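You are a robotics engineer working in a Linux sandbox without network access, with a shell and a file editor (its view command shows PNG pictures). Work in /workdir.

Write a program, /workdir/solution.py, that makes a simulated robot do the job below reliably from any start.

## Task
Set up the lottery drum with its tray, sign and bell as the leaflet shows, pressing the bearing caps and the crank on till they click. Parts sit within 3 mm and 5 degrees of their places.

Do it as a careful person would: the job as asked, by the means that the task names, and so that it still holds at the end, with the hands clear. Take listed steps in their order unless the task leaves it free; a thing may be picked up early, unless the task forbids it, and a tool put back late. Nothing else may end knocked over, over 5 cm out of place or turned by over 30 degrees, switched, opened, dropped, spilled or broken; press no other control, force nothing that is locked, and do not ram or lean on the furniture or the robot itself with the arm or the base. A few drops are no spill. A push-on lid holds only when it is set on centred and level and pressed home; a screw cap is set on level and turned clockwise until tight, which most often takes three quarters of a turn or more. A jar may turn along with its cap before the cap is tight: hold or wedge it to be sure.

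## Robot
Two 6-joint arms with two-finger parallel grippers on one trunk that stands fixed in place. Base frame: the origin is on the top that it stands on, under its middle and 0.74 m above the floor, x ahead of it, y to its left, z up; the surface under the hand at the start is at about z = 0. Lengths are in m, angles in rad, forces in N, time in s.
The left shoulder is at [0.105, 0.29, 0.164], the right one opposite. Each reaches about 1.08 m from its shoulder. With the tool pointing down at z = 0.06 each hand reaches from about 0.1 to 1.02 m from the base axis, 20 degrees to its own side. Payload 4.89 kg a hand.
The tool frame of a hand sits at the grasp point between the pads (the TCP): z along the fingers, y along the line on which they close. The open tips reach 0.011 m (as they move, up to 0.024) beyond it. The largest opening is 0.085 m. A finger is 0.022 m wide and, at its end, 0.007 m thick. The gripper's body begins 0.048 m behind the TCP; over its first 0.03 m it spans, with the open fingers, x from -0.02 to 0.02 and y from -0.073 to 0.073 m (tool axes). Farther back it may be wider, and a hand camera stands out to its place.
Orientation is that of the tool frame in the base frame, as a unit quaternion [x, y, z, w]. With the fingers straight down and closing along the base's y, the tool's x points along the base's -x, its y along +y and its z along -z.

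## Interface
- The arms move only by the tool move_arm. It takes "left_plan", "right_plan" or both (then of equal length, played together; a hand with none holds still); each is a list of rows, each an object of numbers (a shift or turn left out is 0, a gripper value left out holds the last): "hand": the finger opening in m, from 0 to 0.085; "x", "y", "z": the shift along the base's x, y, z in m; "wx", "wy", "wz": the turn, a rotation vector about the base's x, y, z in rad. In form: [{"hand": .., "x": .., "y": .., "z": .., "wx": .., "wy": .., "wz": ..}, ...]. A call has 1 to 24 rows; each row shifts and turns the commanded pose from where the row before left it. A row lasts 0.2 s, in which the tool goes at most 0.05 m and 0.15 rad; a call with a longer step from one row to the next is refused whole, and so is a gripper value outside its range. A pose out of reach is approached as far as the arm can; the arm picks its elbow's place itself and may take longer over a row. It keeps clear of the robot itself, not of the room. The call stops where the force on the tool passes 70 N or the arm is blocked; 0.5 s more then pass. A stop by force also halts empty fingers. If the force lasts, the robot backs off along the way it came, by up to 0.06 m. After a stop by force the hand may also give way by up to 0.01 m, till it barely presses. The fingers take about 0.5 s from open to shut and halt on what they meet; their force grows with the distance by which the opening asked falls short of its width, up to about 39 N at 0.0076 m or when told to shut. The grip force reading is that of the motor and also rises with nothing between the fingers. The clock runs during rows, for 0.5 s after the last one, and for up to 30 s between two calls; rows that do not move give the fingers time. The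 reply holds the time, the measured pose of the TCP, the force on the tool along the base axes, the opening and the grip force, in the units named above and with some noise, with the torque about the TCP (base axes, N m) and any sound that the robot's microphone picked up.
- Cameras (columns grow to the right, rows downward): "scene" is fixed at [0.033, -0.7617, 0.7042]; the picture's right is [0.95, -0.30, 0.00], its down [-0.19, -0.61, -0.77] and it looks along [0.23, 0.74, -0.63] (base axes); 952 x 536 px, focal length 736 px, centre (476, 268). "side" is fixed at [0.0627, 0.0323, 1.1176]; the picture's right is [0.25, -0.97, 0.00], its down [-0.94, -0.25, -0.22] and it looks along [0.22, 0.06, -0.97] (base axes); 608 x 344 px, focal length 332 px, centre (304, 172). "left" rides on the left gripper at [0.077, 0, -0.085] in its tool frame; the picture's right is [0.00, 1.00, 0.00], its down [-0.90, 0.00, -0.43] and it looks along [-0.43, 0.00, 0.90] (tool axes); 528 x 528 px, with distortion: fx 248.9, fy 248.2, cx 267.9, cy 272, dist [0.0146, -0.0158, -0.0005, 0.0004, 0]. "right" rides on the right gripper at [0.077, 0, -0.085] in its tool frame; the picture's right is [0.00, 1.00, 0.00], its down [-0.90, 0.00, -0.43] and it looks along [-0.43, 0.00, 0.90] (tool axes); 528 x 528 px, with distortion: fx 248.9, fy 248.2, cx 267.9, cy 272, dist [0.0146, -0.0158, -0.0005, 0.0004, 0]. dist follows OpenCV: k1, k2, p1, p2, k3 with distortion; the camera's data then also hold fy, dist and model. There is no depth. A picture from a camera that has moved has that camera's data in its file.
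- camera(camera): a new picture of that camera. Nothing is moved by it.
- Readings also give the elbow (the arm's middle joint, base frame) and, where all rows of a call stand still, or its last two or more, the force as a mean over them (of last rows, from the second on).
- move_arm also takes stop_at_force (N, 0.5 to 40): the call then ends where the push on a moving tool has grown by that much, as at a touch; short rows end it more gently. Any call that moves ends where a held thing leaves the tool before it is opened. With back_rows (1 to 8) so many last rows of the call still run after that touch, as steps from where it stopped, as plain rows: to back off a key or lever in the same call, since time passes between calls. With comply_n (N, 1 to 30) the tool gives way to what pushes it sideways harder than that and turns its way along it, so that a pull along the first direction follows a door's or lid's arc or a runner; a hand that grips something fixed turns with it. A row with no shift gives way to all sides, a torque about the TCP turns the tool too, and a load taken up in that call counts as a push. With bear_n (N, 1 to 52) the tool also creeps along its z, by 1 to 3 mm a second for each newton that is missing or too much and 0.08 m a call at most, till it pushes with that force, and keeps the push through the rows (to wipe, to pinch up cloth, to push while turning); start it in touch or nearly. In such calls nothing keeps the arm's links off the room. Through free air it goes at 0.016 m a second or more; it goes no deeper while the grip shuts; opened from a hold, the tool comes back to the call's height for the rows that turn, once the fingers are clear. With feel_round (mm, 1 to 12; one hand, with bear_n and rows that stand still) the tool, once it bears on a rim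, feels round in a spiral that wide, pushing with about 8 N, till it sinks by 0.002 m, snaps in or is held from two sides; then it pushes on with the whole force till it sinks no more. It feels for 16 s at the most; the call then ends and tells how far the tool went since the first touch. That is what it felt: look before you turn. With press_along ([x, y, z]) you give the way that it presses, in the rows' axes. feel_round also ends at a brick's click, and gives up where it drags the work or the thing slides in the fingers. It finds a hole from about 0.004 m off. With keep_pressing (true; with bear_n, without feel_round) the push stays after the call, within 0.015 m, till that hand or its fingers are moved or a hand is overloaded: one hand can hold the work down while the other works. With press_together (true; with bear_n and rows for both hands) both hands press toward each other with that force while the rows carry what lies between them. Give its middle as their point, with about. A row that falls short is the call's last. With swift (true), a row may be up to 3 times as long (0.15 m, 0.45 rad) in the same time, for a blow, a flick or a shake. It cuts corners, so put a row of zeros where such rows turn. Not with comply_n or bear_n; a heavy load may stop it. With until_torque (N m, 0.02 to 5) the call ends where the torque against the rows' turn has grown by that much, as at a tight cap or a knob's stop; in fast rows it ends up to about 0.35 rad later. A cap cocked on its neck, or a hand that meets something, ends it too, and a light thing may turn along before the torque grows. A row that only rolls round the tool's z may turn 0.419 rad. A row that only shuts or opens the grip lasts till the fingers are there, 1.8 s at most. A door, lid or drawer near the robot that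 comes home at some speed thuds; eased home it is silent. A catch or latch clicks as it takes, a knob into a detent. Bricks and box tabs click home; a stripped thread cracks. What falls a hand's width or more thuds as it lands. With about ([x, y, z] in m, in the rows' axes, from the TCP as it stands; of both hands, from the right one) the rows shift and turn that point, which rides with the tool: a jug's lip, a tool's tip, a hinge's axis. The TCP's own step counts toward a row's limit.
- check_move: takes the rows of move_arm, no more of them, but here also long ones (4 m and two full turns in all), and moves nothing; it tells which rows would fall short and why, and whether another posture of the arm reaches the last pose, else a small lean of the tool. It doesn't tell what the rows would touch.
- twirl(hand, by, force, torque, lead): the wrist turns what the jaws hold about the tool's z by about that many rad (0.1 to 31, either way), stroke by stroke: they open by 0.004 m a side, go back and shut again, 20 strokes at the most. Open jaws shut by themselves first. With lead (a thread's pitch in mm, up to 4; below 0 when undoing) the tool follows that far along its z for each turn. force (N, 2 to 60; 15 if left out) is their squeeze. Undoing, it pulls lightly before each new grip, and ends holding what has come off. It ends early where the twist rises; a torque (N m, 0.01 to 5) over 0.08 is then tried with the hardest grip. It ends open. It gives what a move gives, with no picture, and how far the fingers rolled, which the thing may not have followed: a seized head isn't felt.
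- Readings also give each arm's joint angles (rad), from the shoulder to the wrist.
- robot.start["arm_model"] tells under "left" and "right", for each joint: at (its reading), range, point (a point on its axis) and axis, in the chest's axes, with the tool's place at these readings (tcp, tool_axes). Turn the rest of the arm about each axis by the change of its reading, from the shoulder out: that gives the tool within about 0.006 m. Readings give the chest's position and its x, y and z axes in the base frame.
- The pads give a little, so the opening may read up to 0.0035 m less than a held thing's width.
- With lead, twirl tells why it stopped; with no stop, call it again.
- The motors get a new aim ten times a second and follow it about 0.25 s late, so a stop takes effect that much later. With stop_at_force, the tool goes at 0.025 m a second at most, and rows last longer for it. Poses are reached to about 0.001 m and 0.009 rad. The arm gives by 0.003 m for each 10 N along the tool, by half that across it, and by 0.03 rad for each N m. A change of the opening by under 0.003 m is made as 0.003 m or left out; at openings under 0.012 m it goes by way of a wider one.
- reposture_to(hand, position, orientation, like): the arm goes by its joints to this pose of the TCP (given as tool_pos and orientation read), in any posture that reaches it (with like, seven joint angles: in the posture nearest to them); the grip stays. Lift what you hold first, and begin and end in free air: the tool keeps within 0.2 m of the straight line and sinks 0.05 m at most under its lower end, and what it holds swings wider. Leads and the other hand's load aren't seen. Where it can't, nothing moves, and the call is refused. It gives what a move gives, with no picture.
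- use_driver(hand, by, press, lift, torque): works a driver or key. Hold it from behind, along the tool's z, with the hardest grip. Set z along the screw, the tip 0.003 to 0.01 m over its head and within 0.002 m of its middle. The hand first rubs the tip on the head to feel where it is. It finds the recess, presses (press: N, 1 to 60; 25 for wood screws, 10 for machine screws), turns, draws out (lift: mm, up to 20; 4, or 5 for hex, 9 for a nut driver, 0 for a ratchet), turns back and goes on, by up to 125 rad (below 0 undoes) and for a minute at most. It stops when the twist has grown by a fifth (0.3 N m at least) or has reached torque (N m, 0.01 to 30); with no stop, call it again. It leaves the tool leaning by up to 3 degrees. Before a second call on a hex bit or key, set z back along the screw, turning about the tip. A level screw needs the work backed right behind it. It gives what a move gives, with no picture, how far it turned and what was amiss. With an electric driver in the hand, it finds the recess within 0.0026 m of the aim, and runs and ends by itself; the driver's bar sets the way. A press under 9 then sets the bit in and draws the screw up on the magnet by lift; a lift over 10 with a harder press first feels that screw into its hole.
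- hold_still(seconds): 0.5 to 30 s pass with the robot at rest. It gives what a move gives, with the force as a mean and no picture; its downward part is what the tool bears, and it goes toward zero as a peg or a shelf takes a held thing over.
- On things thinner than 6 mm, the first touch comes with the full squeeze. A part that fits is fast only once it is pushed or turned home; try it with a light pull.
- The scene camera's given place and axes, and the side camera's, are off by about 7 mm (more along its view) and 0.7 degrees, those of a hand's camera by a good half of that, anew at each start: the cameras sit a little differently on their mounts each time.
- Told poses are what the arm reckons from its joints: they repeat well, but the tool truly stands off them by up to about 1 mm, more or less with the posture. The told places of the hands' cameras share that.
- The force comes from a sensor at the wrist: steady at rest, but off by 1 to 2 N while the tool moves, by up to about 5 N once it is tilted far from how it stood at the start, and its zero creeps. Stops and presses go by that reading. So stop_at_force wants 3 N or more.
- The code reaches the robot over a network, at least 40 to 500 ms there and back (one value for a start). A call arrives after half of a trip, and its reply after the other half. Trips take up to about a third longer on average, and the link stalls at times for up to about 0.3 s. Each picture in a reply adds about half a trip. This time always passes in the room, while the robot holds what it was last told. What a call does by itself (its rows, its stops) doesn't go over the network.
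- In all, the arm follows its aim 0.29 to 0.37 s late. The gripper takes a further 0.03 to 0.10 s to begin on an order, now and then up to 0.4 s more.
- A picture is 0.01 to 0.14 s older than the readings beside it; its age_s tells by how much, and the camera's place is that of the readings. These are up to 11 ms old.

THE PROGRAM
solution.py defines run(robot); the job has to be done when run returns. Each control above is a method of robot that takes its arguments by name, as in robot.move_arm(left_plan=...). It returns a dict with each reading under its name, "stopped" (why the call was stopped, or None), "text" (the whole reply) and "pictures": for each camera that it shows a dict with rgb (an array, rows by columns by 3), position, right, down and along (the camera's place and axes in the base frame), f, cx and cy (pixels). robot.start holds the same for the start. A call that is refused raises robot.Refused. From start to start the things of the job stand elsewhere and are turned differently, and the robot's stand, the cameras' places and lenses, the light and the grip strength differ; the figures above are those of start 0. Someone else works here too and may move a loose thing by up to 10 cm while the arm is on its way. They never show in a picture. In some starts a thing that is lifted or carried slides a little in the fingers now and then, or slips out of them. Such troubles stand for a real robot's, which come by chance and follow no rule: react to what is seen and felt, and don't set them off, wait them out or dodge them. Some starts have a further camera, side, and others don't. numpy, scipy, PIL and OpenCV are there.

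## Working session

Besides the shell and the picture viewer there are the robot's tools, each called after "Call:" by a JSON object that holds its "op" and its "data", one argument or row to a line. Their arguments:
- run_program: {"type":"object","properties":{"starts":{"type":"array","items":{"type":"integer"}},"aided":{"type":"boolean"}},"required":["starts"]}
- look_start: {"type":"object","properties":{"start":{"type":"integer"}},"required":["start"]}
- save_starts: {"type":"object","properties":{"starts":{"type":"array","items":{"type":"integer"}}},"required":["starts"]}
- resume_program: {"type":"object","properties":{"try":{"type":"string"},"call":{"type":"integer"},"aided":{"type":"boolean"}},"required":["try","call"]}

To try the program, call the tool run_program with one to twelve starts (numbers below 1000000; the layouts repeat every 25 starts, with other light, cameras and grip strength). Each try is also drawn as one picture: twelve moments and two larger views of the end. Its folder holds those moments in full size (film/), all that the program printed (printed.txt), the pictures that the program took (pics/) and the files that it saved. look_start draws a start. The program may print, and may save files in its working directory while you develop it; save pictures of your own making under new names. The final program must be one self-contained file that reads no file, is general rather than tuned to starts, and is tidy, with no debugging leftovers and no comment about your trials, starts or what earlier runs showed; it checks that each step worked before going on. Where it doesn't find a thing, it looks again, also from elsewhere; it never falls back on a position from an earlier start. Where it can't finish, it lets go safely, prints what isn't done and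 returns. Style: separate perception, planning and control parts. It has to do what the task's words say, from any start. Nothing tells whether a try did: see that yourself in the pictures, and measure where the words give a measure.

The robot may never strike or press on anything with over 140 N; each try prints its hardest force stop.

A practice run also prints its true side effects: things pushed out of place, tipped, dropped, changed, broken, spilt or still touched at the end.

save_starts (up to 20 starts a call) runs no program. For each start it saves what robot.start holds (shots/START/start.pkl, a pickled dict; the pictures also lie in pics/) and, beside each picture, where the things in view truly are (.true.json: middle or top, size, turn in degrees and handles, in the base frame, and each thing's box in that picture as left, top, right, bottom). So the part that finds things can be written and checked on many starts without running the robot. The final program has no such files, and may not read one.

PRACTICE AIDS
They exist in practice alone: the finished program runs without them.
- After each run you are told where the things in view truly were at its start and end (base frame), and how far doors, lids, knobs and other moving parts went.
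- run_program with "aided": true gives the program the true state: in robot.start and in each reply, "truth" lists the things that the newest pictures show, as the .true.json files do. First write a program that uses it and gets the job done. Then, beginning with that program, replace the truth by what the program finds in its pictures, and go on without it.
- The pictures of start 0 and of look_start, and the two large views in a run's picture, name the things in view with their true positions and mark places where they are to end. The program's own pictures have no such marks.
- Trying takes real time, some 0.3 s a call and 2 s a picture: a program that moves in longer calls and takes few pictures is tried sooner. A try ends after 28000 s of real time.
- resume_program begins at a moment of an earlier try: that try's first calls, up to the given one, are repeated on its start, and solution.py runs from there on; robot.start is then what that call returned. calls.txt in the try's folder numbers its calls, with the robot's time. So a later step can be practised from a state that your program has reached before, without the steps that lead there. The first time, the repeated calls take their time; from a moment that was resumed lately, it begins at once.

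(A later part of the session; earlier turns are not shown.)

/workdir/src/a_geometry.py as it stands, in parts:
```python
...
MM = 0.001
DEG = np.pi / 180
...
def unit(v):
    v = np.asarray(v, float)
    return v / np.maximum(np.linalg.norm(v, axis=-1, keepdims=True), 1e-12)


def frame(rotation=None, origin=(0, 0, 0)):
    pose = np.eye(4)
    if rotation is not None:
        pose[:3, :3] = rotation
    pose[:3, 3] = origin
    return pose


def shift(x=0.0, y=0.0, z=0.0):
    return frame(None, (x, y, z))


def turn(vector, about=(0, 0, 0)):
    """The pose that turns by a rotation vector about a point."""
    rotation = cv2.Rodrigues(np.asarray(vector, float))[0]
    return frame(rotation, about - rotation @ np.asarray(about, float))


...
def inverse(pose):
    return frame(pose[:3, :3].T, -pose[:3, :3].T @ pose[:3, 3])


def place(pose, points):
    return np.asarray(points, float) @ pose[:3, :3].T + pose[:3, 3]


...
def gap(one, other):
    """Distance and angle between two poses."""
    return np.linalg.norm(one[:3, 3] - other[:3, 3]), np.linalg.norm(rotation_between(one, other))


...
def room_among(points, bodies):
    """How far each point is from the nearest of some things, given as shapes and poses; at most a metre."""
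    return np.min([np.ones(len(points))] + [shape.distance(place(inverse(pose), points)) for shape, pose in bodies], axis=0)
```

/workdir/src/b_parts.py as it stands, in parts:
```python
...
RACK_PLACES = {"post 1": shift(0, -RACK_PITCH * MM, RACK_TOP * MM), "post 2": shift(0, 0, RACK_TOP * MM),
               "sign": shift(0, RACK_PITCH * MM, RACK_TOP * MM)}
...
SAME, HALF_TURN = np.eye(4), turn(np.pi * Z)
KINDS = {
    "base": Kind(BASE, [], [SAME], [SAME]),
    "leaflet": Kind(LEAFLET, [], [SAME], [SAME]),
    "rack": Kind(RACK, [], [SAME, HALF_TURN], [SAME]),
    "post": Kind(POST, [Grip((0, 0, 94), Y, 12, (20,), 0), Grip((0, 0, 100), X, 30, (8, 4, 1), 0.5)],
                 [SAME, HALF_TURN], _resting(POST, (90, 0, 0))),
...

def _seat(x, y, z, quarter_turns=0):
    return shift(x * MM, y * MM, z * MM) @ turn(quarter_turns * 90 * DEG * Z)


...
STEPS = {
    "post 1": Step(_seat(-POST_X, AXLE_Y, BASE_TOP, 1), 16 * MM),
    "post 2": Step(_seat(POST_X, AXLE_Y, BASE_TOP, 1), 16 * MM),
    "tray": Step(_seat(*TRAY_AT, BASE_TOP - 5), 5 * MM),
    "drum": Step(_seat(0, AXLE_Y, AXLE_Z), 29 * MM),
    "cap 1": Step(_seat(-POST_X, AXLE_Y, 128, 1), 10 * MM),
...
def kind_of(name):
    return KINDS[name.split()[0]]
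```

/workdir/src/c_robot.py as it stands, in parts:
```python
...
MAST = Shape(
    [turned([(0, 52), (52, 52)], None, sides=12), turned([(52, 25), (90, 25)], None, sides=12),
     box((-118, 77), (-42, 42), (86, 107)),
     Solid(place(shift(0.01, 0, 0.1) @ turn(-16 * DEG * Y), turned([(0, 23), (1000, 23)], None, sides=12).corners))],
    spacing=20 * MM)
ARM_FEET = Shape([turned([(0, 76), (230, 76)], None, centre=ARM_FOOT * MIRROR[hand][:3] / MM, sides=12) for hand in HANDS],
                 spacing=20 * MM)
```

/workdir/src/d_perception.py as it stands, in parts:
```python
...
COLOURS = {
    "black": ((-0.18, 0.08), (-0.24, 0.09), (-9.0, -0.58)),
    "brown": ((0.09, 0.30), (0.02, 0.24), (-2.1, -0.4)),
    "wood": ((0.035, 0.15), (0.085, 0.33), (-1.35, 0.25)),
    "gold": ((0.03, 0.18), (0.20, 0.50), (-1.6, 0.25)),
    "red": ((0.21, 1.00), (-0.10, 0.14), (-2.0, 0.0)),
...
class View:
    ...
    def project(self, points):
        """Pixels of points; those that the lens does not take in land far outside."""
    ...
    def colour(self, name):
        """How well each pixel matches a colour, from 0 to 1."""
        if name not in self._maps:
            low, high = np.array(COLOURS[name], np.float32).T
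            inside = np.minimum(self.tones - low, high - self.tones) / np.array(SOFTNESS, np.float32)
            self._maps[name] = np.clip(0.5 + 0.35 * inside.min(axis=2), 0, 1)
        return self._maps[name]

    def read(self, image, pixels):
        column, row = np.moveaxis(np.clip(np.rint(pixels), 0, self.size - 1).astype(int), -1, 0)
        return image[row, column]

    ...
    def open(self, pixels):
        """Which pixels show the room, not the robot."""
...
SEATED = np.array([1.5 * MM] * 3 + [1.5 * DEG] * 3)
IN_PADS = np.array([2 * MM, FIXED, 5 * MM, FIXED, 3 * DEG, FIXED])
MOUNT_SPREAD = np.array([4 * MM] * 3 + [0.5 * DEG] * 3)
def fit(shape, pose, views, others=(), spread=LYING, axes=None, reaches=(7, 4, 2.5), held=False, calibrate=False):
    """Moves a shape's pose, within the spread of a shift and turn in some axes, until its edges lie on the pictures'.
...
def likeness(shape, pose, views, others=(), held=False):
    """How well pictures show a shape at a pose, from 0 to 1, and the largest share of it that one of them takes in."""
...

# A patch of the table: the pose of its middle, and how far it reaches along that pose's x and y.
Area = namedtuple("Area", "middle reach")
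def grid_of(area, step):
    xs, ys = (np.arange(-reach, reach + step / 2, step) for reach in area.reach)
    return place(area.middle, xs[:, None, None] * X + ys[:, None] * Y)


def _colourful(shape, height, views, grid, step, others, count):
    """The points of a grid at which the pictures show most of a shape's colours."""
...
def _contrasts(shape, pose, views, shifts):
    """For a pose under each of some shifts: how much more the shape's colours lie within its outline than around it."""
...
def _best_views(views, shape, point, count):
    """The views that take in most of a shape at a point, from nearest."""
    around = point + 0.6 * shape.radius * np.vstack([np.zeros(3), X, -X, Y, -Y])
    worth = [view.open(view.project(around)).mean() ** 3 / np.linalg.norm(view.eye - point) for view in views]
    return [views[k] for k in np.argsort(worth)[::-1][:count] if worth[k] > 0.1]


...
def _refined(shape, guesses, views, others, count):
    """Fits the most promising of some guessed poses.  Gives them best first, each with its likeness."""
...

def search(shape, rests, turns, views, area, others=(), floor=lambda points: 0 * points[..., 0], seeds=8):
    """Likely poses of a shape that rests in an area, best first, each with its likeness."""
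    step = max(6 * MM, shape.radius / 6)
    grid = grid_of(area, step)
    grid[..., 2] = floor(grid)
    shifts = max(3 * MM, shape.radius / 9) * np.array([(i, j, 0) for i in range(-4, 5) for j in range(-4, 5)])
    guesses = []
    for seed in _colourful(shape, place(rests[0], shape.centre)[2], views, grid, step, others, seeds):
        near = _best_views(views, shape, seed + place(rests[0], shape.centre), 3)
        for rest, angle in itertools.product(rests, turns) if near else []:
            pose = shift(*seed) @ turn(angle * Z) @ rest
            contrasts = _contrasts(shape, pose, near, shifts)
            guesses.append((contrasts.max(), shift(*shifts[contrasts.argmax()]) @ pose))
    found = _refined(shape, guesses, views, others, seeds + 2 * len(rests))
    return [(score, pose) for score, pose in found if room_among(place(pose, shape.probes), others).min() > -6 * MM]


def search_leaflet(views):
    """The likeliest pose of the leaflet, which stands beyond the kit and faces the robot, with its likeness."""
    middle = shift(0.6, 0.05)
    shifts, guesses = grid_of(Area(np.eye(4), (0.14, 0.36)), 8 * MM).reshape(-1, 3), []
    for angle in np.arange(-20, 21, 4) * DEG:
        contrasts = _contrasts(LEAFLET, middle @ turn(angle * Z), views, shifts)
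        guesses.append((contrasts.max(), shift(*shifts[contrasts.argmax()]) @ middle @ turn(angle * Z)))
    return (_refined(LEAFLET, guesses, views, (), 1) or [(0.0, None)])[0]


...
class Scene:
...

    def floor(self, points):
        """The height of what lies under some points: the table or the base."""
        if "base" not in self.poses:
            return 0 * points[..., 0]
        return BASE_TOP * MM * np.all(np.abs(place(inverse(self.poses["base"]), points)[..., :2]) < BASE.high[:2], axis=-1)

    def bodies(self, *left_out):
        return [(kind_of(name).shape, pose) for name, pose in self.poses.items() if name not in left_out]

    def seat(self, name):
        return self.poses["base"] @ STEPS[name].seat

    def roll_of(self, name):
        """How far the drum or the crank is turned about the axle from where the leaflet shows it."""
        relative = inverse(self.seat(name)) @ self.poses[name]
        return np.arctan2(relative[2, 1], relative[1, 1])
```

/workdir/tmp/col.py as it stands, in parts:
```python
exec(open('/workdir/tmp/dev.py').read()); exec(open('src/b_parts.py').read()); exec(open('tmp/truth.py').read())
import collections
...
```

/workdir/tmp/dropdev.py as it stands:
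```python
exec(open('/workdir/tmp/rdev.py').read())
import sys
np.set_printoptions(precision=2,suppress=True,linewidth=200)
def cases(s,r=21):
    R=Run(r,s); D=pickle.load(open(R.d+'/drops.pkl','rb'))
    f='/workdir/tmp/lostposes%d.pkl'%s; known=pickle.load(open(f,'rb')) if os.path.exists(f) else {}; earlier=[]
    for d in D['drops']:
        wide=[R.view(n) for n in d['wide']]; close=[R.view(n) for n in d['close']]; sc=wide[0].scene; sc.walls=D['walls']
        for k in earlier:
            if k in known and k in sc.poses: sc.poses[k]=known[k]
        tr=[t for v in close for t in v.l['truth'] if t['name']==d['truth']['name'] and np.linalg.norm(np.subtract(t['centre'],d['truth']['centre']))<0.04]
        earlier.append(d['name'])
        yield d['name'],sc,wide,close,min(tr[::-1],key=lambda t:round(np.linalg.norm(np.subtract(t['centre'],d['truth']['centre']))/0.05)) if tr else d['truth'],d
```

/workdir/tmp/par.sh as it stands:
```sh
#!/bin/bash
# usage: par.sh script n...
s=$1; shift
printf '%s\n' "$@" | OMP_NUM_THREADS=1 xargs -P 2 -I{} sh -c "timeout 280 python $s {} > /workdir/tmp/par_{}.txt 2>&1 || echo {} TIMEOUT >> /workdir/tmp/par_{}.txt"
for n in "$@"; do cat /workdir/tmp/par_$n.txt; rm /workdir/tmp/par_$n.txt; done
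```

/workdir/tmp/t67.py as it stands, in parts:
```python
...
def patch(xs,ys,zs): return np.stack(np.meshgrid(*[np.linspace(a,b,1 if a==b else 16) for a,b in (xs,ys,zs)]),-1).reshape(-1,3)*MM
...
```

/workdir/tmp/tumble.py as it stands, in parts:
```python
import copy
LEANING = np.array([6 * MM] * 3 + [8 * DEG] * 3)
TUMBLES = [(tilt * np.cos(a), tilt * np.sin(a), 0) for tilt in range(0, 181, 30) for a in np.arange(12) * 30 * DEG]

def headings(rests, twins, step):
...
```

```bash
cd /workdir && python - <<'E'
import re
p='src/d_perception.py'; s=open(p).read()
a=s.index('def search(shape, rests'); b=s.index('def search_leaflet')
s=s[:a]+'''def headings(rests, twins, step=15 * DEG):
    """The poses that look different among some rests, each turned about the vertical step by step."""
    poses, covered = [], np.zeros((0, 9))
    for rest, angle in itertools.product(rests, np.arange(0, 2 * np.pi - step / 2, step)):
        pose = turn(angle * Z) @ rest
        if not np.any(covered @ pose[:3, :3].ravel() > 1 + 2 * np.cos(0.8 * step)):
            poses.append(pose)
            covered = np.vstack([covered] + [(pose @ twin)[:3, :3].ravel() for twin in twins])
    return poses


def search(shape, rests, views, area, others=(), floor=lambda points: 0 * points[..., 0], seeds=8):
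    """Likely poses of a shape that lies in an area in one of some rests, best first, each with its likeness."""
    step, middle = max(6 * MM, shape.radius / 6), place(rests[0], shape.centre)
    grid = grid_of(area, step)
    grid[..., 2] = floor(grid)
    shifts = max(3 * MM, shape.radius / 9) * np.array([(i, j, 0) for i in range(-4, 5) for j in range(-4, 5)])
    guesses = []
    for seed in _colourful(shape, middle[2], views, grid, step, others, seeds):
        near = _best_views(views, shape, seed + middle, 3)
        for rest in rests if near else []:
            contrasts = _contrasts(shape, shift(*seed) @ rest, near, shifts)
            guesses.append((contrasts.max(), shift(*seed + shifts[contrasts.argmax()]) @ rest))
    return _refined(shape, guesses, views, others, seeds + 2 + min(len(rests) // 8, 8))


def _evidence(view, colours, others):
    """For each of some colours, how much each pixel speaks for or against it; those of known look-alikes say nothing."""
    mask = view.open(np.dstack(np.meshgrid(*map(np.arange, view.size)))).astype(np.uint8)
    for corners in [place(pose, solid.corners) for shape, pose in others for solid in shape.solids
                    if solid.colour in colours | {"wood", "card"}]:
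        cv2.fillConvexPoly(mask, cv2.convexHull(np.rint(view.project(corners)).astype(np.int32)), 0)
    return {name: (view.colour(name) - 0.35) * cv2.erode(mask, np.ones((3, 3))) for name in colours}


def search_tumbled(shape, views, point, others):
    """Likely poses of a shape that lies any way round near a point, each with its likeness.

    A shrinking flock of poses is jostled to where it covers most of the shape's colours, and then fitted to the edges.
    """
    random, picked = np.random.default_rng(0), np.flatnonzero(np.isin(shape.skin_colours, list(COLOURS)))
    picked, middle = picked[::max(1, len(picked) // 200)], shape.skin.mean(axis=0)
    names = shape.skin_colours[picked]
    maps = [_evidence(view, set(names), others) for view in views]

    def cover(rotations, centres):
        points = (shape.skin[picked] - middle) @ rotations.transpose(0, 2, 1) + centres[:, None]
        normals, total = shape.skin_normals[picked] @ rotations.transpose(0, 2, 1), 0.0
        for view, evidence in zip(views, maps):
            pixels, facing = view.project(points), np.maximum((normals * unit(view.eye - points)).sum(axis=2), 0)
            for name, image in evidence.items():
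                total = total + (view.read(image, pixels[:, names == name]) * facing[:, names == name]).sum(axis=1)
        return total / len(picked) + 10 * np.minimum(points[..., 2].min(axis=1), 0)

    cloud = point + random.uniform(-1, 1, (40000, 3)) * (shape.radius + 0.025)
    cloud = cloud[cloud[:, 2] > 0]
    filled = sum(view.read(np.max(list(evidence.values()), axis=0), view.project(cloud)) for view, evidence in zip(views, maps))
    centres = cloud[np.argsort(-filled)[:400]]
    rotations, centres = Rotation.random(400, random_state=0).as_matrix(), 0.3 * centres + 0.7 * np.median(centres, axis=0)
    scores = cover(rotations, centres)
    for count, step in zip(np.geomspace(400, 16, 40).astype(int), np.geomspace(0.25, 0.02, 40)):
        kept = []
        for k in np.argsort(-scores):
            if len(kept) < count and not np.any((rotations[kept] * rotations[k]).sum(axis=(1, 2)) > 1 + 2 * np.cos(15 * DEG)):
                kept.append(k)
        parents, jolts = np.resize(kept, 800), random.normal(size=(2, 800, 3)) * step * random.uniform(size=(2, 800, 1))
        jolts[:, :len(kept)] = 0
        rotations, centres = Rotation.from_rotvec(jolts[0]).as_matrix() @ rotations[parents], centres[parents] + jolts[1] * shape.radius
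        scores = cover(rotations, centres)
        best = [max(np.flatnonzero(parents == k), key=scores.__getitem__) for k in kept]
        rotations, centres, scores = rotations[best], centres[best], scores[best]

    found = [judged(shape, frame(*guess) @ shift(*-middle), views, others, LEANING) for guess in zip(rotations, centres)]
    flips = [turn(half * np.pi * Y, middle) @ turn(k * 45 * DEG * X, middle) for half in (0, 1) for k in range(8)]
    return found + [judged(shape, max(found, key=first)[1] @ flip, views, others, LEANING) for flip in flips]


def unevenness(patch, pose, views):
    """How much the brightness varies over a flat patch of a shape, if one of some views shows that squarely enough."""
    points, found = place(pose, patch.points), []
    for view in views:
        if max(place(pose, patch.normals) @ unit(view.eye - points.mean(axis=0)) - pose[:3, 3] @ unit(view.eye - points.mean(axis=0))) > 0.6:
            pixels = view.project(points)
            levels, plane = view.read(cv2.GaussianBlur(view.tones[..., 2], (0, 0), 0.8), pixels), np.c_[pixels, np.ones(len(pixels))]
            found.append(np.std(levels - plane @ np.linalg.lstsq(plane, levels, rcond=None)[0]))
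    return min(found, default=None)


'''+s[b:]
s=s.replace('''# A patch of the table: the pose''','''def judged(shape, pose, views, others, spread):
    """Fits a pose that is nearly right.  Gives its likeness and the fitted pose."""
    pose = fit(shape, pose, views, others, spread, reaches=(4, 2.5) if spread is SEATED else (5, 4, 2.5))
    return likeness(shape, pose, views, others)[0], pose


# A patch of the table: the pose''')
s=s.replace('''IN_PADS = np.array''','''LEANING = np.array([6 * MM] * 3 + [8 * DEG] * 3)
IN_PADS = np.array''')
a=s.index('    def floor(self'); b=s.index('    def bodies(self')
s=s[:a]+'''    def floor(self, points):
        """The height of what lies under some points: the table, the base or the rack."""
        height = 0 * points[..., 0]
        for name in {"base", "rack"} & set(self.poses):
            size = KINDS[name].shape.high
            height[np.all(np.abs(place(inverse(self.poses[name]), points)[..., :2]) < size[:2], axis=-1)] = size[2]
        return height

'''+s[b:]
open(p,'w').write(s)
E
cat > tmp/t68.py <<'E'
exec(open('/workdir/tmp/dropdev.py').read())
for s in map(int,sys.argv[1:]):
    for name,sc,wide,close,t,d in cases(s):
        kind=kind_of(name); sh=kind.shape; O=sc.bodies(name)+[(MAST,SAME),(ARM_FEET,SAME)]; c=np.array(t['centre']); out=[]
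        for V in (wide[:1],wide):
            t0=time.time()
            f=search(sh,headings(kind.rests,kind.twins),V,Area(shift(*d['at'][:2]),(0.2,0.2)),O,sc.floor); seen=[]; txt=''
            for a,P in f:
                m=place(P,sh.centre)
                if any(np.linalg.norm(m-q)<0.025 for q in seen): continue
                seen.append(m); txt+=' %.2f@%d%s'%(a,np.linalg.norm(m-c)*1000,'p' if room_among(place(P,sh.probes),O).min()<-6*MM else '')
                if len(seen)==4: break
            out.append('%-50s %.0fs'%(txt,time.time()-t0))
        print(s,'%-6s'%name,'tilt %3.0f z %3.0f far %3.0f'%(t['tilt'],c[2]*1000,np.linalg.norm(c[:2]-d['at'][:2])*1000),*out)
E
tmp/par.sh tmp/t68.py $(seq 75 86)
```

```text
75 post 1 tilt   0 z  66 far  49  0.24@70p 0.17@62p 0.17@160 0.11@118               1s  0.35@49 0.30@37 0.15@241 0.08@246                 2s
75 tray   tilt   0 z  10 far  16  0.85@0 0.79@32                                    1s  0.90@0                                            1s
75 cap 1  tilt  90 z  10 far  60  0.85@1 0.77@97 0.32@138                           2s  0.79@1 0.57@229 0.41@97                           4s
75 sign   tilt   7 z  60 far   6  0.55@47 0.51@116 0.41@34                          2s  0.53@48 0.41@91 0.30@40                           3s
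75 bell   tilt 101 z  15 far  69  0.71@1 0.26@43 0.18@214p                          1s  0.71@1 0.30@43 0.20@53                            1s
75 crank  tilt  90 z  22 far  51  0.86@37p 0.60@13p 0.54@207 0.44@172p              2s  0.54@12p 0.53@207 0.43@251 0.31@119               4s
75 drum   tilt 149 z  51 far 257  0.35@36 0.22@72p 0.18@272 0.12@263                2s  0.29@29 0.14@332                                  6s
75 post 2 tilt  76 z  26 far  37  0.78@20p 0.65@44p 0.65@149 0.41@115               2s  0.58@22p 0.44@45p 0.34@147 0.28@103               2s
75 cap 2  tilt   0 z  33 far  23  0.86@153p 0.84@9 0.82@84 0.65@149                 3s  0.76@155p 0.65@9 0.63@86                          4s
76 post 1 tilt   0 z  74 far   1  0.29@44 0.20@54                                   1s  0.29@64 0.26@47 0.14@45                           2s
76 cap 1  tilt   0 z  11 far  68  0.94@1 0.68@199 0.50@242                          2s  0.80@0 0.52@202 0.38@108                          4s
76 sign   tilt  90 z   3 far 140  0.73@1 0.48@45 0.18@124p 0.09@151                 1s  0.75@0 0.35@47 0.15@132p 0.09@156                 2s
76 crank  tilt  90 z  11 far 146  0.89@1 0.36@187p 0.29@385p 0.27@196               1s  0.84@1 0.47@194p 0.35@228 0.29@28                 2s
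76 drum   tilt  34 z  72 far 384  0.30@567 0.29@252 0.20@552 0.15@256               4s  0.25@200 0.18@559 0.14@299 0.09@259               6s
77 post 1 tilt   0 z  74 far   1  0.38@65 0.20@119 0.20@47 0.19@146                 1s  0.33@59 0.22@46 0.13@167 0.12@198                 2s
77 tray   tilt   0 z  10 far 119  0.92@1 0.50@31                                    1s  0.85@1                                            1s
77 cap 1  tilt 166 z  33 far  88  0.79@68 0.75@10 0.37@355 0.22@279p                2s  0.52@8 0.48@65 0.35@198 0.19@283p                 4s
77 sign   tilt  90 z  39 far  58  0.71@38 0.63@44p 0.54@68 0.39@42p                 2s  0.51@36p 0.42@41 0.36@84 0.26@328p                4s
77 bell   tilt   0 z  48 far  53  0.77@0 0.16@39                                    1s  0.74@0 0.20@45 0.15@43                            1s
77 crank  tilt  90 z  11 far  10  0.85@0 0.35@220p 0.30@33                          1s  0.84@1 0.47@44p                                   2s
77 drum   tilt 149 z  51 far 197  0.45@295 0.23@73 0.12@28 0.10@292                 2s  0.27@231 0.17@65 0.16@36 0.12@235                 9s
77 post 2 tilt  99 z  25 far 188  0.39@33 0.29@276 0.29@203 0.27@51                 2s  0.37@39 0.31@24 0.22@202 0.18@236                 3s
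77 cap 2  tilt   0 z  11 far  51  0.90@0 0.74@127 0.62@186p                         2s  0.92@0 0.45@129 0.45@186p                         3s
78 post 1 tilt   0 z  74 far   1  0.31@68 0.17@50                                   1s  0.32@62 0.21@47                                   1s
78 sign   tilt 150 z  53 far 160  0.44@208 0.39@198 0.36@292 0.34@350               2s  0.41@207 0.37@198 0.37@55 0.32@308                4s
78 bell   tilt 101 z  15 far  97  0.40@126 0.36@93 0.36@103p 0.31@106               2s  0.36@108 0.34@94p 0.24@118 0.24@52                3s
78 crank  tilt  90 z  11 far 174  0.55@5 0.45@46 0.32@331p 0.32@361p                2s  0.85@2 0.44@46 0.39@23 0.37@51                    3s
78 drum   tilt  90 z  91 far  26  0.62@9                                            1s  0.60@9                                            3s
78 post 2 tilt 101 z  19 far 143  0.71@14p 0.36@26p 0.13@216p                       1s  0.64@15p 0.53@48p 0.36@25p                        2s
78 cap 2  tilt  90 z  32 far  62  0.55@126p 0.50@198 0.50@86 0.46@23                3s  0.58@278p 0.54@232 0.54@100 0.48@8                7s
79 post 1 tilt  90 z  28 far  75  0.76@11 0.35@50 0.34@310 0.19@278                 1s  0.63@11 0.25@267 0.24@301                         1s
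79 cap 1  tilt   0 z  11 far  66  0.96@1 0.93@230p 0.68@193                         2s  0.97@1 0.96@230p 0.56@186 0.41@190                4s
79 sign   tilt   0 z  60 far   1  0.47@39 0.44@92 0.41@34 0.38@114                  1s  0.55@293 0.37@84 0.31@33 0.20@42                  2s
79 bell   tilt 101 z  15 far 260  0.48@318 0.32@445 0.23@459                        1s  0.48@318                                          1s
79 crank  tilt  90 z  11 far  92  0.79@1 0.44@24 0.44@317p 0.26@231p                1s  0.78@0 0.44@25 0.40@244p 0.33@313p                2s
79 drum   tilt  90 z  69 far  14  0.77@1 0.22@241 0.16@116p                         3s  0.76@1 0.20@255 0.19@251                          5s
79 post 2 tilt 103 z  21 far  52  0.73@15p 0.67@133 0.39@87 0.37@53p                1s  0.83@140 0.74@15p 0.37@53p 0.30@106               1s
79 cap 2  tilt   0 z  11 far   1  0.86@0 0.69@211 0.61@127                          2s  0.91@0 0.54@210 0.48@128 0.47@222p                3s
80 post 1 tilt   0 z  74 far   1  0.52@75 0.30@48 0.23@52 0.22@61                   1s  0.32@53                                           2s
80 tray   tilt  90 z  25 far 284                                                    0s                                                    0s
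80 cap 1  tilt  90 z  10 far  47  0.85@0 0.73@175p 0.72@84 0.59@152                 2s  0.90@183p 0.85@0 0.45@165                         4s
80 sign   tilt  90 z   3 far  97  0.56@3 0.53@39p 0.19@162 0.14@170                 1s  0.57@1 0.30@143 0.08@176 0.02@152p                2s
80 bell   tilt 101 z  15 far 143  0.73@1 0.57@42p 0.22@59                           1s  0.26@50 0.23@59 0.00@35p                          1s
80 crank  tilt  90 z  11 far  98  0.81@1 0.32@26 0.31@284p 0.31@39                  1s  0.81@0 0.28@35                                    2s
80 drum   tilt  18 z  56 far  69  0.36@328 0.18@21p 0.15@304                        2s  0.39@377 0.27@351 0.19@22p 0.14@21                5s
80 post 2 tilt  51 z  80 far  97  0.77@84p 0.29@197p 0.26@168p 0.19@133p            1s  0.39@88p 0.25@125p 0.24@97p 0.24@143p             3s
80 cap 2  tilt   0 z  33 far   8  0.83@9 0.61@43 0.55@229 0.47@162p                 2s  0.70@172p 0.65@9 0.43@43 0.36@226                 5s
81 post 1 tilt   0 z  90 far  27  0.52@84 0.22@85                                   1s  0.30@262 0.29@115p 0.28@216 0.24@93p              2s
81 tray   tilt   0 z  10 far   8  0.91@0 0.66@28                                    1s  0.91@0 0.53@28                                    1s
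81 cap 1  tilt  90 z  32 far  12  0.77@17 0.61@79 0.45@232                          2s  0.55@18 0.51@231 0.41@77                          4s
81 sign   tilt  90 z  27 far  34  0.68@293 0.63@222 0.52@51 0.43@245                2s  0.58@232 0.45@112 0.42@49 0.38@246                4s
81 bell   tilt   0 z  48 far   1  0.77@0 0.18@34                                    1s  0.77@0 0.41@41                                    2s
81 crank  tilt  21 z  22 far  81  0.46@251 0.45@12 0.36@280p 0.28@237p              2s  0.46@12 0.41@281p 0.37@256 0.26@31                3s
81 drum   tilt  90 z  69 far  57  0.94@0 0.52@297 0.49@263 0.38@255                 3s  0.86@0 0.33@263                                   6s
81 cap 2  tilt   0 z  11 far  34  0.90@9 0.78@134 0.68@218p                         3s  0.94@0 0.52@222p 0.51@130                         3s
82 post 1 tilt  78 z  26 far  71  0.71@20p 0.41@41p 0.21@178                        1s  0.55@22p 0.38@45p 0.22@181 0.20@202               2s
82 tray   tilt   0 z  10 far  92  0.93@0 0.49@33                                    1s  0.89@0                                            2s
82 cap 1  tilt  90 z  10 far  64  0.96@1 0.71@174p 0.49@183 0.47@163                2s  0.95@1 0.48@161p 0.35@174                         3s
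82 sign   tilt  90 z  25 far 190  0.55@207 0.53@219 0.45@185 0.36@182               2s  0.56@335p 0.48@207 0.45@309p 0.45@181             5s
82 bell   tilt 100 z  15 far  79  0.38@295 0.28@63 0.27@258                         1s  0.40@295 0.35@301 0.15@99                         1s
82 drum   tilt  90 z  69 far 238  0.31@417 0.16@299 0.13@285 0.05@330               3s  0.24@62p 0.23@285 0.20@252 0.17@395               6s
82 post 2 tilt  26 z  83 far  35  0.73@205p 0.40@58 0.36@53 0.26@166p               2s  0.31@53 0.22@232 0.17@214 0.15@185                2s
82 cap 2  tilt  90 z  10 far 105  0.96@0 0.70@267 0.69@312 0.47@195                 2s  0.96@1 0.51@200 0.34@83 0.33@358                  4s
83 post 1 tilt   0 z  88 far  33  0.27@66 0.24@51                                   1s  0.30@57 0.20@52                                   2s
83 tray   tilt   0 z  10 far   8  0.90@0 0.58@28                                    1s  0.91@1 0.46@25                                    2s
83 cap 1  tilt   0 z  11 far  12  0.94@1 0.83@119 0.63@146 0.55@102p                3s  0.92@0 0.51@117 0.46@152 0.42@74                  4s
83 sign   tilt   7 z  60 far   7  0.40@89 0.38@33 0.37@211                          2s  0.50@102 0.49@54 0.39@45 0.28@246                 3s
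83 bell   tilt 101 z  15 far  61  0.78@1 0.35@45 0.23@38                            1s  0.75@1 0.33@42 0.18@50                            1s
83 crank  tilt  96 z  22 far  30  0.77@11p 0.63@27p 0.46@40p                        1s  0.66@11p 0.32@262p 0.18@238p                      3s
83 drum   tilt  18 z  56 far 114  0.51@355 0.49@350 0.17@16p 0.13@236p              3s  0.33@365 0.23@344 0.17@21 0.17@16p                7s
83 post 2 tilt  90 z   6 far 115  0.82@1 0.39@25 0.21@187p                          1s  0.80@1 0.37@25                                    1s
83 cap 2  tilt  90 z  10 far 172  0.91@1 0.58@214 0.30@182                          2s  0.88@1 0.71@231 0.42@213 0.37@356                 3s
84 post 1 tilt   0 z  74 far   1  0.30@65 0.15@52 0.14@45                           1s  0.25@50 0.22@70                                   2s
84 tray   tilt   0 z  10 far   2  0.94@0 0.41@27                                    1s  0.91@0 0.35@28                                    1s
84 cap 1  tilt   0 z  11 far  10  0.92@0 0.89@140 0.62@268                          3s  0.93@0 0.92@139 0.32@291p                         4s
84 sign   tilt  90 z   3 far 145  0.72@2 0.32@276p 0.31@252                         2s  0.73@2 0.23@245 0.23@252                          2s
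84 crank  tilt  90 z  11 far 140  0.87@0 0.43@25 0.37@154 0.25@150                  2s  0.88@0 0.44@160p 0.42@24 0.32@202p                3s
84 drum   tilt  90 z  69 far   1  0.84@0 0.32@281 0.32@273                          3s  0.76@0 0.21@229 0.17@226                          5s
84 post 2 tilt   0 z  74 far   1  0.20@83 0.20@65                                   1s  0.27@47 0.18@45                                   2s
85 post 1 tilt  90 z  30 far  92  0.76@1 0.44@44 0.35@28                            1s  0.77@1 0.32@25                                    1s
85 tray   tilt   0 z  10 far   4  0.96@1 0.53@32 0.16@191 0.13@180                  1s  0.93@1                                            2s
85 cap 1  tilt 180 z  11 far  18  0.97@0 0.48@110 0.34@133p 0.28@80                 2s  0.93@0 0.43@196 0.26@130                          3s
85 sign   tilt   0 z  60 far   1  0.30@34 0.29@91 0.21@117 0.18@68                  2s  0.30@123 0.25@92 0.24@33 0.06@180                 3s
85 bell   tilt  84 z  29 far  38  0.31@145 0.31@135                                 1s                                                    1s
85 crank  tilt  90 z  11 far   4  0.86@0 0.34@208p 0.28@30 0.21@213                 1s  0.87@0 0.38@215p 0.30@34 0.22@215                 2s
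85 drum   tilt  90 z  91 far 101  0.62@9 0.23@294 0.16@36 0.16@320p                 4s  0.47@10 0.37@301 0.37@318 0.14@209                9s
85 post 2 tilt  90 z   6 far  66  0.79@0 0.31@28p                                   0s  0.79@0 0.44@53p 0.30@26                           1s
85 cap 2  tilt  90 z  10 far  46  0.85@1 0.57@209p 0.43@249p 0.39@240               2s  0.89@1 0.65@232 0.43@248p 0.34@248                3s
86 post 1 tilt   0 z  74 far   1  0.37@67 0.14@55 0.13@48                           1s  0.29@69 0.23@54                                   1s
86 tray   tilt   0 z  10 far   2  0.56@26                                           1s  0.82@1 0.46@28                                    2s
86 cap 1  tilt  90 z  32 far  28  0.93@8 0.56@204p 0.52@173 0.38@247p               2s  0.68@209 0.66@10 0.55@177 0.31@250p               5s
86 sign   tilt  90 z   3 far  62  0.35@48 0.34@229 0.34@250 0.28@175                2s  0.63@0 0.42@32p 0.29@238 0.23@251                 2s
86 bell   tilt 121 z  29 far 158  0.89@311 0.52@221 0.28@192 0.27@366               1s  0.46@216 0.40@221 0.32@382 0.30@66                3s
86 crank  tilt  90 z  11 far 107  0.82@0 0.46@245p 0.39@272 0.34@28                 2s  0.81@1 0.38@389 0.37@363 0.33@193p                3s
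86 drum   tilt  90 z  69 far   1  0.68@1 0.46@239 0.20@234                          4s  0.67@1 0.24@251 0.21@237                          6s
86 post 2 tilt   0 z  90 far  24  0.60@78                                           1s  0.27@62 0.27@82 0.24@64                           1s
```

```bash
cd /workdir && python - <<'E'
p='src/d_perception.py'; s=open(p).read()
s=s.replace("size = KINDS[name].shape.high\n","size = KINDS[name].shape.solids[0].corners.max(axis=0)\n")
a=s.index('def unevenness'); b=s.index('def search_leaflet')
s=s[:a]+'''def unevenness(patch, pose, views):
    """How much the brightness varies over a flat patch of a shape, in each of the views that shows it squarely."""
    found = []
    for view in views:
        if np.max(patch.normals @ unit(place(inverse(pose), view.eye) - patch.points.mean(axis=0))) > 0.55:
            pixels = view.project(place(pose, patch.points))
            levels = view.read(cv2.GaussianBlur(view.tones[..., 2], (0, 0), 0.8), pixels)
            slope = np.c_[pixels, np.ones(len(pixels))]
            found.append(np.std(levels - slope @ np.linalg.lstsq(slope, levels, rcond=None)[0]))
    return found


'''+s[b:]
s=s.replace('''    def roll_of(self''','''    def sits(self, name, pose):
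        """Whether a part at a pose is down in its seat."""
        relative, axis = inverse(self.seat(name)) @ pose, 0 if name == "drum" else 2
        return np.linalg.norm(relative[:3, 3]) < 3.5 * MM and relative[axis, axis] > np.cos(3.5 * DEG)

    def niches(self, name):
        """The free places in the rack and on the base into which a part may have fallen."""
        alike = [other for other in STEPS if kind_of(other) is kind_of(name)]
        poses = [self.seat(other) for other in alike] + [self.poses["rack"] @ RACK_PLACES[other] for other in alike if other in RACK_PLACES]
        return [pose for pose in poses if all(gap(pose, self.poses[other])[0] > 0.01 for other in set(alike) & set(self.poses) - {name})]

    def roll_of(self''')
open(p,'w').write(s)

p='src/b_parts.py'; s=open(p).read()
s=s.replace('''

def _seat(x, y, z''','''

def _points(*ranges):
    return np.array(list(itertools.product(*(np.unique(np.linspace(*ends, 16)) for ends in ranges)))) * MM


# Some parts have the same outline when upside down.  These patches are plain at the right end and not at the other.
Patch = namedtuple("Patch", "points normals")
PLAIN_PATCHES = {"tray": Patch(_points((-32, 32), (-22, 22), (0.5, 0.5)), np.array([-Z])),
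                 "cap": Patch(_points((-16, 16), (-7, 7), (22, 22)), np.array([Z])),
                 "sign": Patch(_points((-21, 21), (0, 0), (-10, 1)), np.array([Y, -Y]))}


def _seat(x, y, z''',1)
open(p,'w').write(s)
E
cat > tmp/t69.py <<'E'
exec(open('/workdir/tmp/dropdev.py').read())
AX={'drum':0,'crank':0}
for s in map(int,sys.argv[1:]):
    res={}; ims=[]; rng=np.random.default_rng(s)
    for name,sc,wide,close,t,d in cases(s):
        for k in res: 
            if k in sc.poses: sc.poses[k]=res[k]
        kind=kind_of(name); sh=kind.shape; O=sc.bodies(name)+[(MAST,SAME),(ARM_FEET,SAME)]; c=np.array(t['centre']); t0=time.time()
        pt=c+rng.uniform(-.6,.6,3)*sh.radius; pt[2]=0.02
        flat=[e for e in search(sh,headings(kind.rests,kind.twins),close,Area(shift(*pt[:2]),(0.03+sh.radius,)*2),O,sc.floor) if room_among(place(e[1],sh.probes),O).min()>-6*MM]
        nich=[judged(sh,P,close,O,SEATED) for P in sc.niches(name)]
        tum=search_tumbled(sh,close,pt,O); txt=''; allb=[]
        for tag,f,pen in(('flat',flat,0),('niche',nich,0),('tumb',tum,0.04)):
            if not f: txt+=' '*30; continue
            a,P=max(f,key=first); tilt=np.arccos(P[2,AX.get(name,2)])/DEG; e=np.linalg.norm(place(P,sh.centre)-c)*1000
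            bad=e>4 or min(abs(tilt-t['tilt']),abs(180-tilt-t['tilt']) if name[:3] in("cap","tra","sig") else 999)>5
            txt+=' | %s %.2f %3.0fmm %3.0fdeg %s'%(tag,a,e,tilt,'x' if bad else ' '); allb.append((a-pen,P,bad))
        _,res[name],bad=max(allb,key=first)
        print(s,'%-6s'%name,'%3.0f'%t['tilt'],txt,'%.0fs'%(time.time()-t0),'BAD' if bad else '')
    pickle.dump(res,open('/workdir/tmp/lostposes%d.pkl'%s,'wb'))
E
tmp/par.sh tmp/t69.py $(seq 75 80)
```

```text
75 post 1   0  | flat 0.18  62mm  90deg x | niche 0.12  54mm   1deg x | tumb 0.83   1mm   0deg   8s 
75 tray     0  | flat 0.83   1mm 180deg   | niche 0.15 162mm   3deg x | tumb 0.84   1mm 178deg   7s 
75 cap 1   90  | flat 0.76   1mm  90deg   | niche 0.08 167mm   1deg x | tumb 0.76   1mm  90deg   8s 
75 sign     7  | flat 0.40  43mm  90deg x | niche 0.44   7mm   2deg x | tumb 0.84   2mm   7deg   10s 
75 bell   101  | flat 0.71   1mm 101deg   | niche 0.09 427mm   0deg x | tumb 0.74   0mm 100deg   5s 
75 crank   90                                | niche 0.08 127mm  89deg x | tumb 0.85   1mm  89deg   8s 
75 drum   149                                | niche 0.06 237mm  90deg x | tumb 0.75   1mm 149deg   12s 
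75 post 2  76                                | niche 0.23  61mm   1deg x | tumb 0.75   1mm  75deg   7s 
75 cap 2    0  | flat 0.85   1mm 180deg   | niche 0.11 180mm   1deg x | tumb 0.87   1mm 179deg   8s 
76 post 1   0  | flat 0.24  45mm  90deg x | niche 0.89   1mm   0deg   | tumb 0.89   1mm   0deg   7s 
76 cap 1    0  | flat 0.92   0mm 180deg   | niche 0.06 223mm   1deg x | tumb 0.92   0mm 179deg   8s 
76 sign    90  | flat 0.71   1mm  90deg   | niche 0.12 149mm   1deg x | tumb 0.71   1mm  91deg   7s 
76 crank   90  | flat 0.86   1mm  90deg   | niche 0.04 260mm  90deg x | tumb 0.87   1mm  90deg   6s 
76 drum    34  | flat 0.25  90mm  90deg x | niche 0.06 535mm  90deg x | tumb 0.75   0mm  35deg   14s 
77 post 1   0  | flat 0.35 114mm  90deg x | niche 0.83   1mm   0deg   | tumb 0.49  53mm  21deg x 9s 
77 tray     0  | flat 0.85   1mm 180deg   | niche 0.09 163mm   1deg x | tumb 0.88   1mm   1deg   7s 
77 cap 1  166  | flat 0.69   2mm   0deg x | niche 0.06 149mm   1deg x | tumb 0.68   2mm 162deg   9s BAD
77 sign    90  | flat 0.62  40mm  90deg x | niche 0.25  86mm   1deg x | tumb 0.68   5mm  89deg x 8s BAD
77 bell     0  | flat 0.78   0mm   0deg   | niche 0.01 283mm   0deg x | tumb 0.79   0mm   0deg   6s 
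77 crank   90  | flat 0.87   1mm  90deg   | niche 0.06 215mm  90deg x | tumb 0.87   1mm  89deg   6s 
77 drum   149  | flat 0.37 211mm  90deg x | niche 0.06 348mm  91deg x | tumb 0.68   1mm 148deg   15s 
77 post 2  99  | flat 0.37  43mm  90deg x | niche 0.33 199mm   1deg x | tumb 0.88   0mm  99deg   6s 
77 cap 2    0  | flat 0.78   0mm 180deg   | niche 0.05 234mm   0deg x | tumb 0.73   3mm  16deg x 7s 
78 post 1   0  | flat 0.23  67mm  90deg x | niche 0.86   1mm   0deg   | tumb 0.55   5mm   3deg x 8s 
78 sign   150  | flat 0.44  66mm  90deg x | niche 0.33 331mm   0deg x | tumb 0.69   3mm 150deg   8s 
78 bell   101  | flat 0.36 127mm   0deg x | niche 0.11 170mm   0deg x | tumb 0.77   1mm 100deg   9s 
78 crank   90  | flat 0.81   1mm  90deg   | niche 0.10 214mm  89deg x | tumb 0.82   1mm  93deg   6s 
78 drum    90  | flat 0.76   0mm  90deg   | niche 0.07  71mm  90deg x | tumb 0.77   1mm  90deg   12s 
78 post 2 101                                | niche 0.10 196mm   1deg x | tumb 0.88   0mm 101deg   6s 
78 cap 2   90  | flat 0.49   1mm  90deg   | niche 0.14 118mm   2deg x | tumb 0.51   1mm  91deg   7s 
79 post 1  90  | flat 0.83   1mm  90deg   | niche 0.12  81mm   1deg x | tumb 0.83   1mm  90deg   6s 
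79 cap 1    0  | flat 0.92   1mm   0deg   | niche 0.00 328mm   0deg x | tumb 0.92   1mm   1deg   7s 
79 sign     0  | flat 0.30 113mm  90deg x | niche 0.85   0mm   0deg   | tumb 0.85   0mm   0deg   9s 
79 bell   101  | flat 0.68   1mm 101deg   | niche 0.00 636mm   0deg x | tumb 0.71   1mm 100deg   5s 
79 crank   90  | flat 0.80   1mm  90deg   | niche 0.00 359mm  90deg x | tumb 0.81   1mm  89deg   6s 
79 drum    90  | flat 0.78   1mm  90deg   | niche 0.14 227mm  90deg x | tumb 0.78   1mm  90deg   12s 
79 post 2 103                                | niche 0.12 133mm   1deg x | tumb 0.80   1mm 102deg   6s 
79 cap 2    0  | flat 0.90   1mm 180deg   | niche 0.14 230mm   0deg x | tumb 0.89   0mm 178deg   7s 
80 post 1   0  | flat 0.32  56mm  90deg x | niche 0.88   1mm   0deg   | tumb 0.88   1mm   0deg   8s 
80 tray    90  | flat 0.84   1mm  90deg   | niche 0.00 586mm   0deg x | tumb 0.85   1mm  90deg   7s 
80 cap 1   90  | flat 0.92   1mm  90deg   | niche 0.03 224mm   1deg x | tumb 0.92   1mm  89deg   8s 
80 sign    90  | flat 0.29 104mm  90deg x | niche 0.16 107mm   0deg x | tumb 0.58   4mm  92deg   9s 
80 bell   101  | flat 0.68   1mm 101deg   | niche 0.10 435mm   0deg x | tumb 0.68   1mm 101deg   5s 
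80 crank   90  | flat 0.82   1mm  90deg   | niche 0.00 321mm  90deg x | tumb 0.83   1mm  88deg   6s 
80 drum    18                                | niche 0.10 172mm  91deg x | tumb 0.69   2mm  18deg   11s 
80 post 2  51  | flat 0.22  80mm  90deg x | niche 0.06  69mm   1deg x | tumb 0.75   1mm  51deg   6s 
80 cap 2    0  | flat 0.79   0mm 180deg   | niche 0.07 128mm   1deg x | tumb 0.86   0mm 179deg   8s 
```

```bash
cd /workdir && tmp/par.sh tmp/t69.py $(seq 81 86)
```

```text
81 post 1   0                                | niche 0.13  24mm   1deg x | tumb 0.85   0mm   0deg   8s 
81 tray     0  | flat 0.88   1mm   0deg   | niche 0.22 150mm   1deg x | tumb 0.89   1mm   2deg   6s 
81 cap 1   90  | flat 0.66   1mm  90deg   | niche 0.09 162mm   1deg x | tumb 0.67   1mm  87deg   8s 
81 sign    90  | flat 0.47  99mm  90deg x | niche 0.13 248mm   1deg x | tumb 0.72   1mm  89deg   9s 
81 bell     0  | flat 0.81   0mm   0deg   | niche 0.00 407mm   0deg x | tumb 0.82   1mm   0deg   5s 
81 crank   21  | flat 0.36  12mm  90deg x | niche 0.09 229mm  89deg x | tumb 0.78   1mm  21deg   8s 
81 drum    90  | flat 0.83   1mm  90deg   | niche 0.04 253mm  90deg x | tumb 0.83   1mm  90deg   10s 
81 cap 2    0  | flat 0.86   1mm   0deg   | niche 0.00 280mm   0deg x | tumb 0.86   1mm 180deg   9s 
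82 post 1  78                                | niche 0.11 175mm   1deg x | tumb 0.85   1mm  78deg   7s 
82 tray     0  | flat 0.89   1mm   0deg   | niche 0.18 195mm   0deg x | tumb 0.90   1mm   1deg   6s 
82 cap 1   90  | flat 0.91   1mm  90deg   | niche 0.00 270mm   0deg x | tumb 0.93   1mm  90deg   7s 
82 sign    90  | flat 0.25  24mm  90deg x | niche 0.24 194mm   1deg x | tumb 0.74   1mm  89deg   8s 
82 bell   100  | flat 0.20  58mm 102deg x | niche 0.08 250mm   0deg x | tumb 0.75   1mm 100deg   6s 
82 drum    90  | flat 0.82   1mm  90deg   | niche 0.09 306mm  90deg x | tumb 0.82   1mm  90deg   9s 
82 post 2  26  | flat 0.24  58mm  90deg x | niche 0.21  23mm   0deg x | tumb 0.83   1mm  26deg   7s 
82 cap 2   90  | flat 0.90   1mm  90deg   | niche 0.00 518mm   0deg x | tumb 0.93   1mm  91deg   7s 
83 post 1   0  | flat 0.23  72mm  90deg x | niche 0.06  46mm   1deg x | tumb 0.81   1mm   0deg   7s 
83 tray     0  | flat 0.85   1mm   0deg   | niche 0.10 198mm   0deg x | tumb 0.87   1mm 178deg   6s 
83 cap 1    0  | flat 0.88   1mm 180deg   | niche 0.00 473mm   0deg x | tumb 0.89   2mm   2deg   7s 
83 sign     7  | flat 0.30  90mm  90deg x | niche 0.56   5mm   0deg x | tumb 0.80   2mm   7deg   9s 
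83 bell   101  | flat 0.75   1mm 102deg   | niche 0.08 378mm   1deg x | tumb 0.79   0mm 100deg   5s 
83 crank   96  | flat 0.25  16mm  90deg x | niche 0.07 107mm  89deg x | tumb 0.84   1mm  98deg   7s 
83 drum    18  | flat 0.16 153mm  90deg x | niche 0.06 175mm  90deg x | tumb 0.70  19mm 162deg x 16s BAD
83 post 2  90  | flat 0.77   2mm  90deg   | niche 0.06 191mm   0deg x | tumb 0.82   2mm  90deg   6s 
83 cap 2   90  | flat 0.88   1mm  90deg   | niche 0.00 320mm   0deg x | tumb 0.88   1mm  90deg   7s 
84 post 1   0  | flat 0.38  60mm  90deg x | niche 0.87   1mm   0deg   | tumb 0.49   7mm   8deg x 7s 
84 tray     0  | flat 0.91   0mm   0deg   | niche 0.00 441mm   0deg x | tumb 0.93   0mm   2deg   6s 
84 cap 1    0  | flat 0.89   0mm 180deg   | niche 0.00 385mm   0deg x | tumb 0.91   1mm 180deg   7s 
84 sign    90  | flat 0.69   0mm  90deg   | niche 0.23 230mm   2deg x | tumb 0.69   2mm  90deg   8s 
84 crank   90  | flat 0.84   0mm  90deg   | niche 0.00 325mm  90deg x | tumb 0.84   1mm  89deg   6s 
84 drum    90  | flat 0.81   0mm  90deg   | niche 0.00 378mm  90deg x | tumb 0.82   0mm  90deg   11s 
84 post 2   0  | flat 0.30  52mm  90deg x | niche 0.85   1mm   0deg   | tumb 0.85   1mm   0deg   8s 
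85 post 1  90  | flat 0.76   1mm  90deg   | niche 0.28  48mm   1deg x | tumb 0.78   1mm  90deg   6s 
85 tray     0  | flat 0.90   1mm 180deg   | niche 0.00 284mm   0deg x | tumb 0.92   1mm 180deg   7s 
85 cap 1  180  | flat 0.89   1mm 180deg   | niche 0.00 351mm   0deg x | tumb 0.90   1mm 179deg   8s 
85 sign     0  | flat 0.25  89mm  90deg x | niche 0.82   1mm   0deg   | tumb 0.82   1mm   0deg   10s 
85 bell    84  | flat 0.25  67mm 102deg x | niche 0.18  64mm   1deg x | tumb 0.68   6mm  92deg x 6s BAD
85 crank   90  | flat 0.86   1mm  90deg   | niche 0.00 321mm  90deg x | tumb 0.87   1mm  89deg   6s 
85 drum    90  | flat 0.75   1mm  90deg   | niche 0.10 113mm  90deg x | tumb 0.75   1mm  90deg   11s 
85 post 2  90  | flat 0.81   1mm  90deg   | niche 0.13 124mm   1deg x | tumb 0.83   1mm  89deg   7s 
85 cap 2   90  | flat 0.90   1mm  90deg   | niche 0.00 299mm   0deg x | tumb 0.90   1mm  88deg   7s 
86 post 1   0  | flat 0.31  76mm  90deg x | niche 0.83   1mm   0deg   | tumb 0.84   1mm   0deg   8s 
86 tray     0  | flat 0.83   1mm 180deg   | niche 0.25 142mm   1deg x | tumb 0.83   1mm   2deg   7s 
86 cap 1   90  | flat 0.76   1mm  90deg   | niche 0.06 160mm   2deg x | tumb 0.77   1mm  88deg   8s 
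86 sign    90  | flat 0.49  17mm  90deg x | niche 0.20  93mm   0deg x | tumb 0.67   2mm  92deg   9s 
86 bell   121  | flat 0.23  69mm 101deg x | niche 0.08 210mm   1deg x | tumb 0.31  59mm 101deg x 7s BAD
86 crank   90  | flat 0.83   1mm  90deg   | niche 0.03 213mm  90deg x | tumb 0.83   1mm  90deg   6s 
86 drum    90  | flat 0.78   1mm  90deg   | niche 0.10 218mm  90deg x | tumb 0.78   1mm  90deg   12s 
86 post 2   0  | flat 0.34 243mm  90deg x | niche 0.09 302mm   1deg x | tumb 0.84   1mm   0deg   7s 
```

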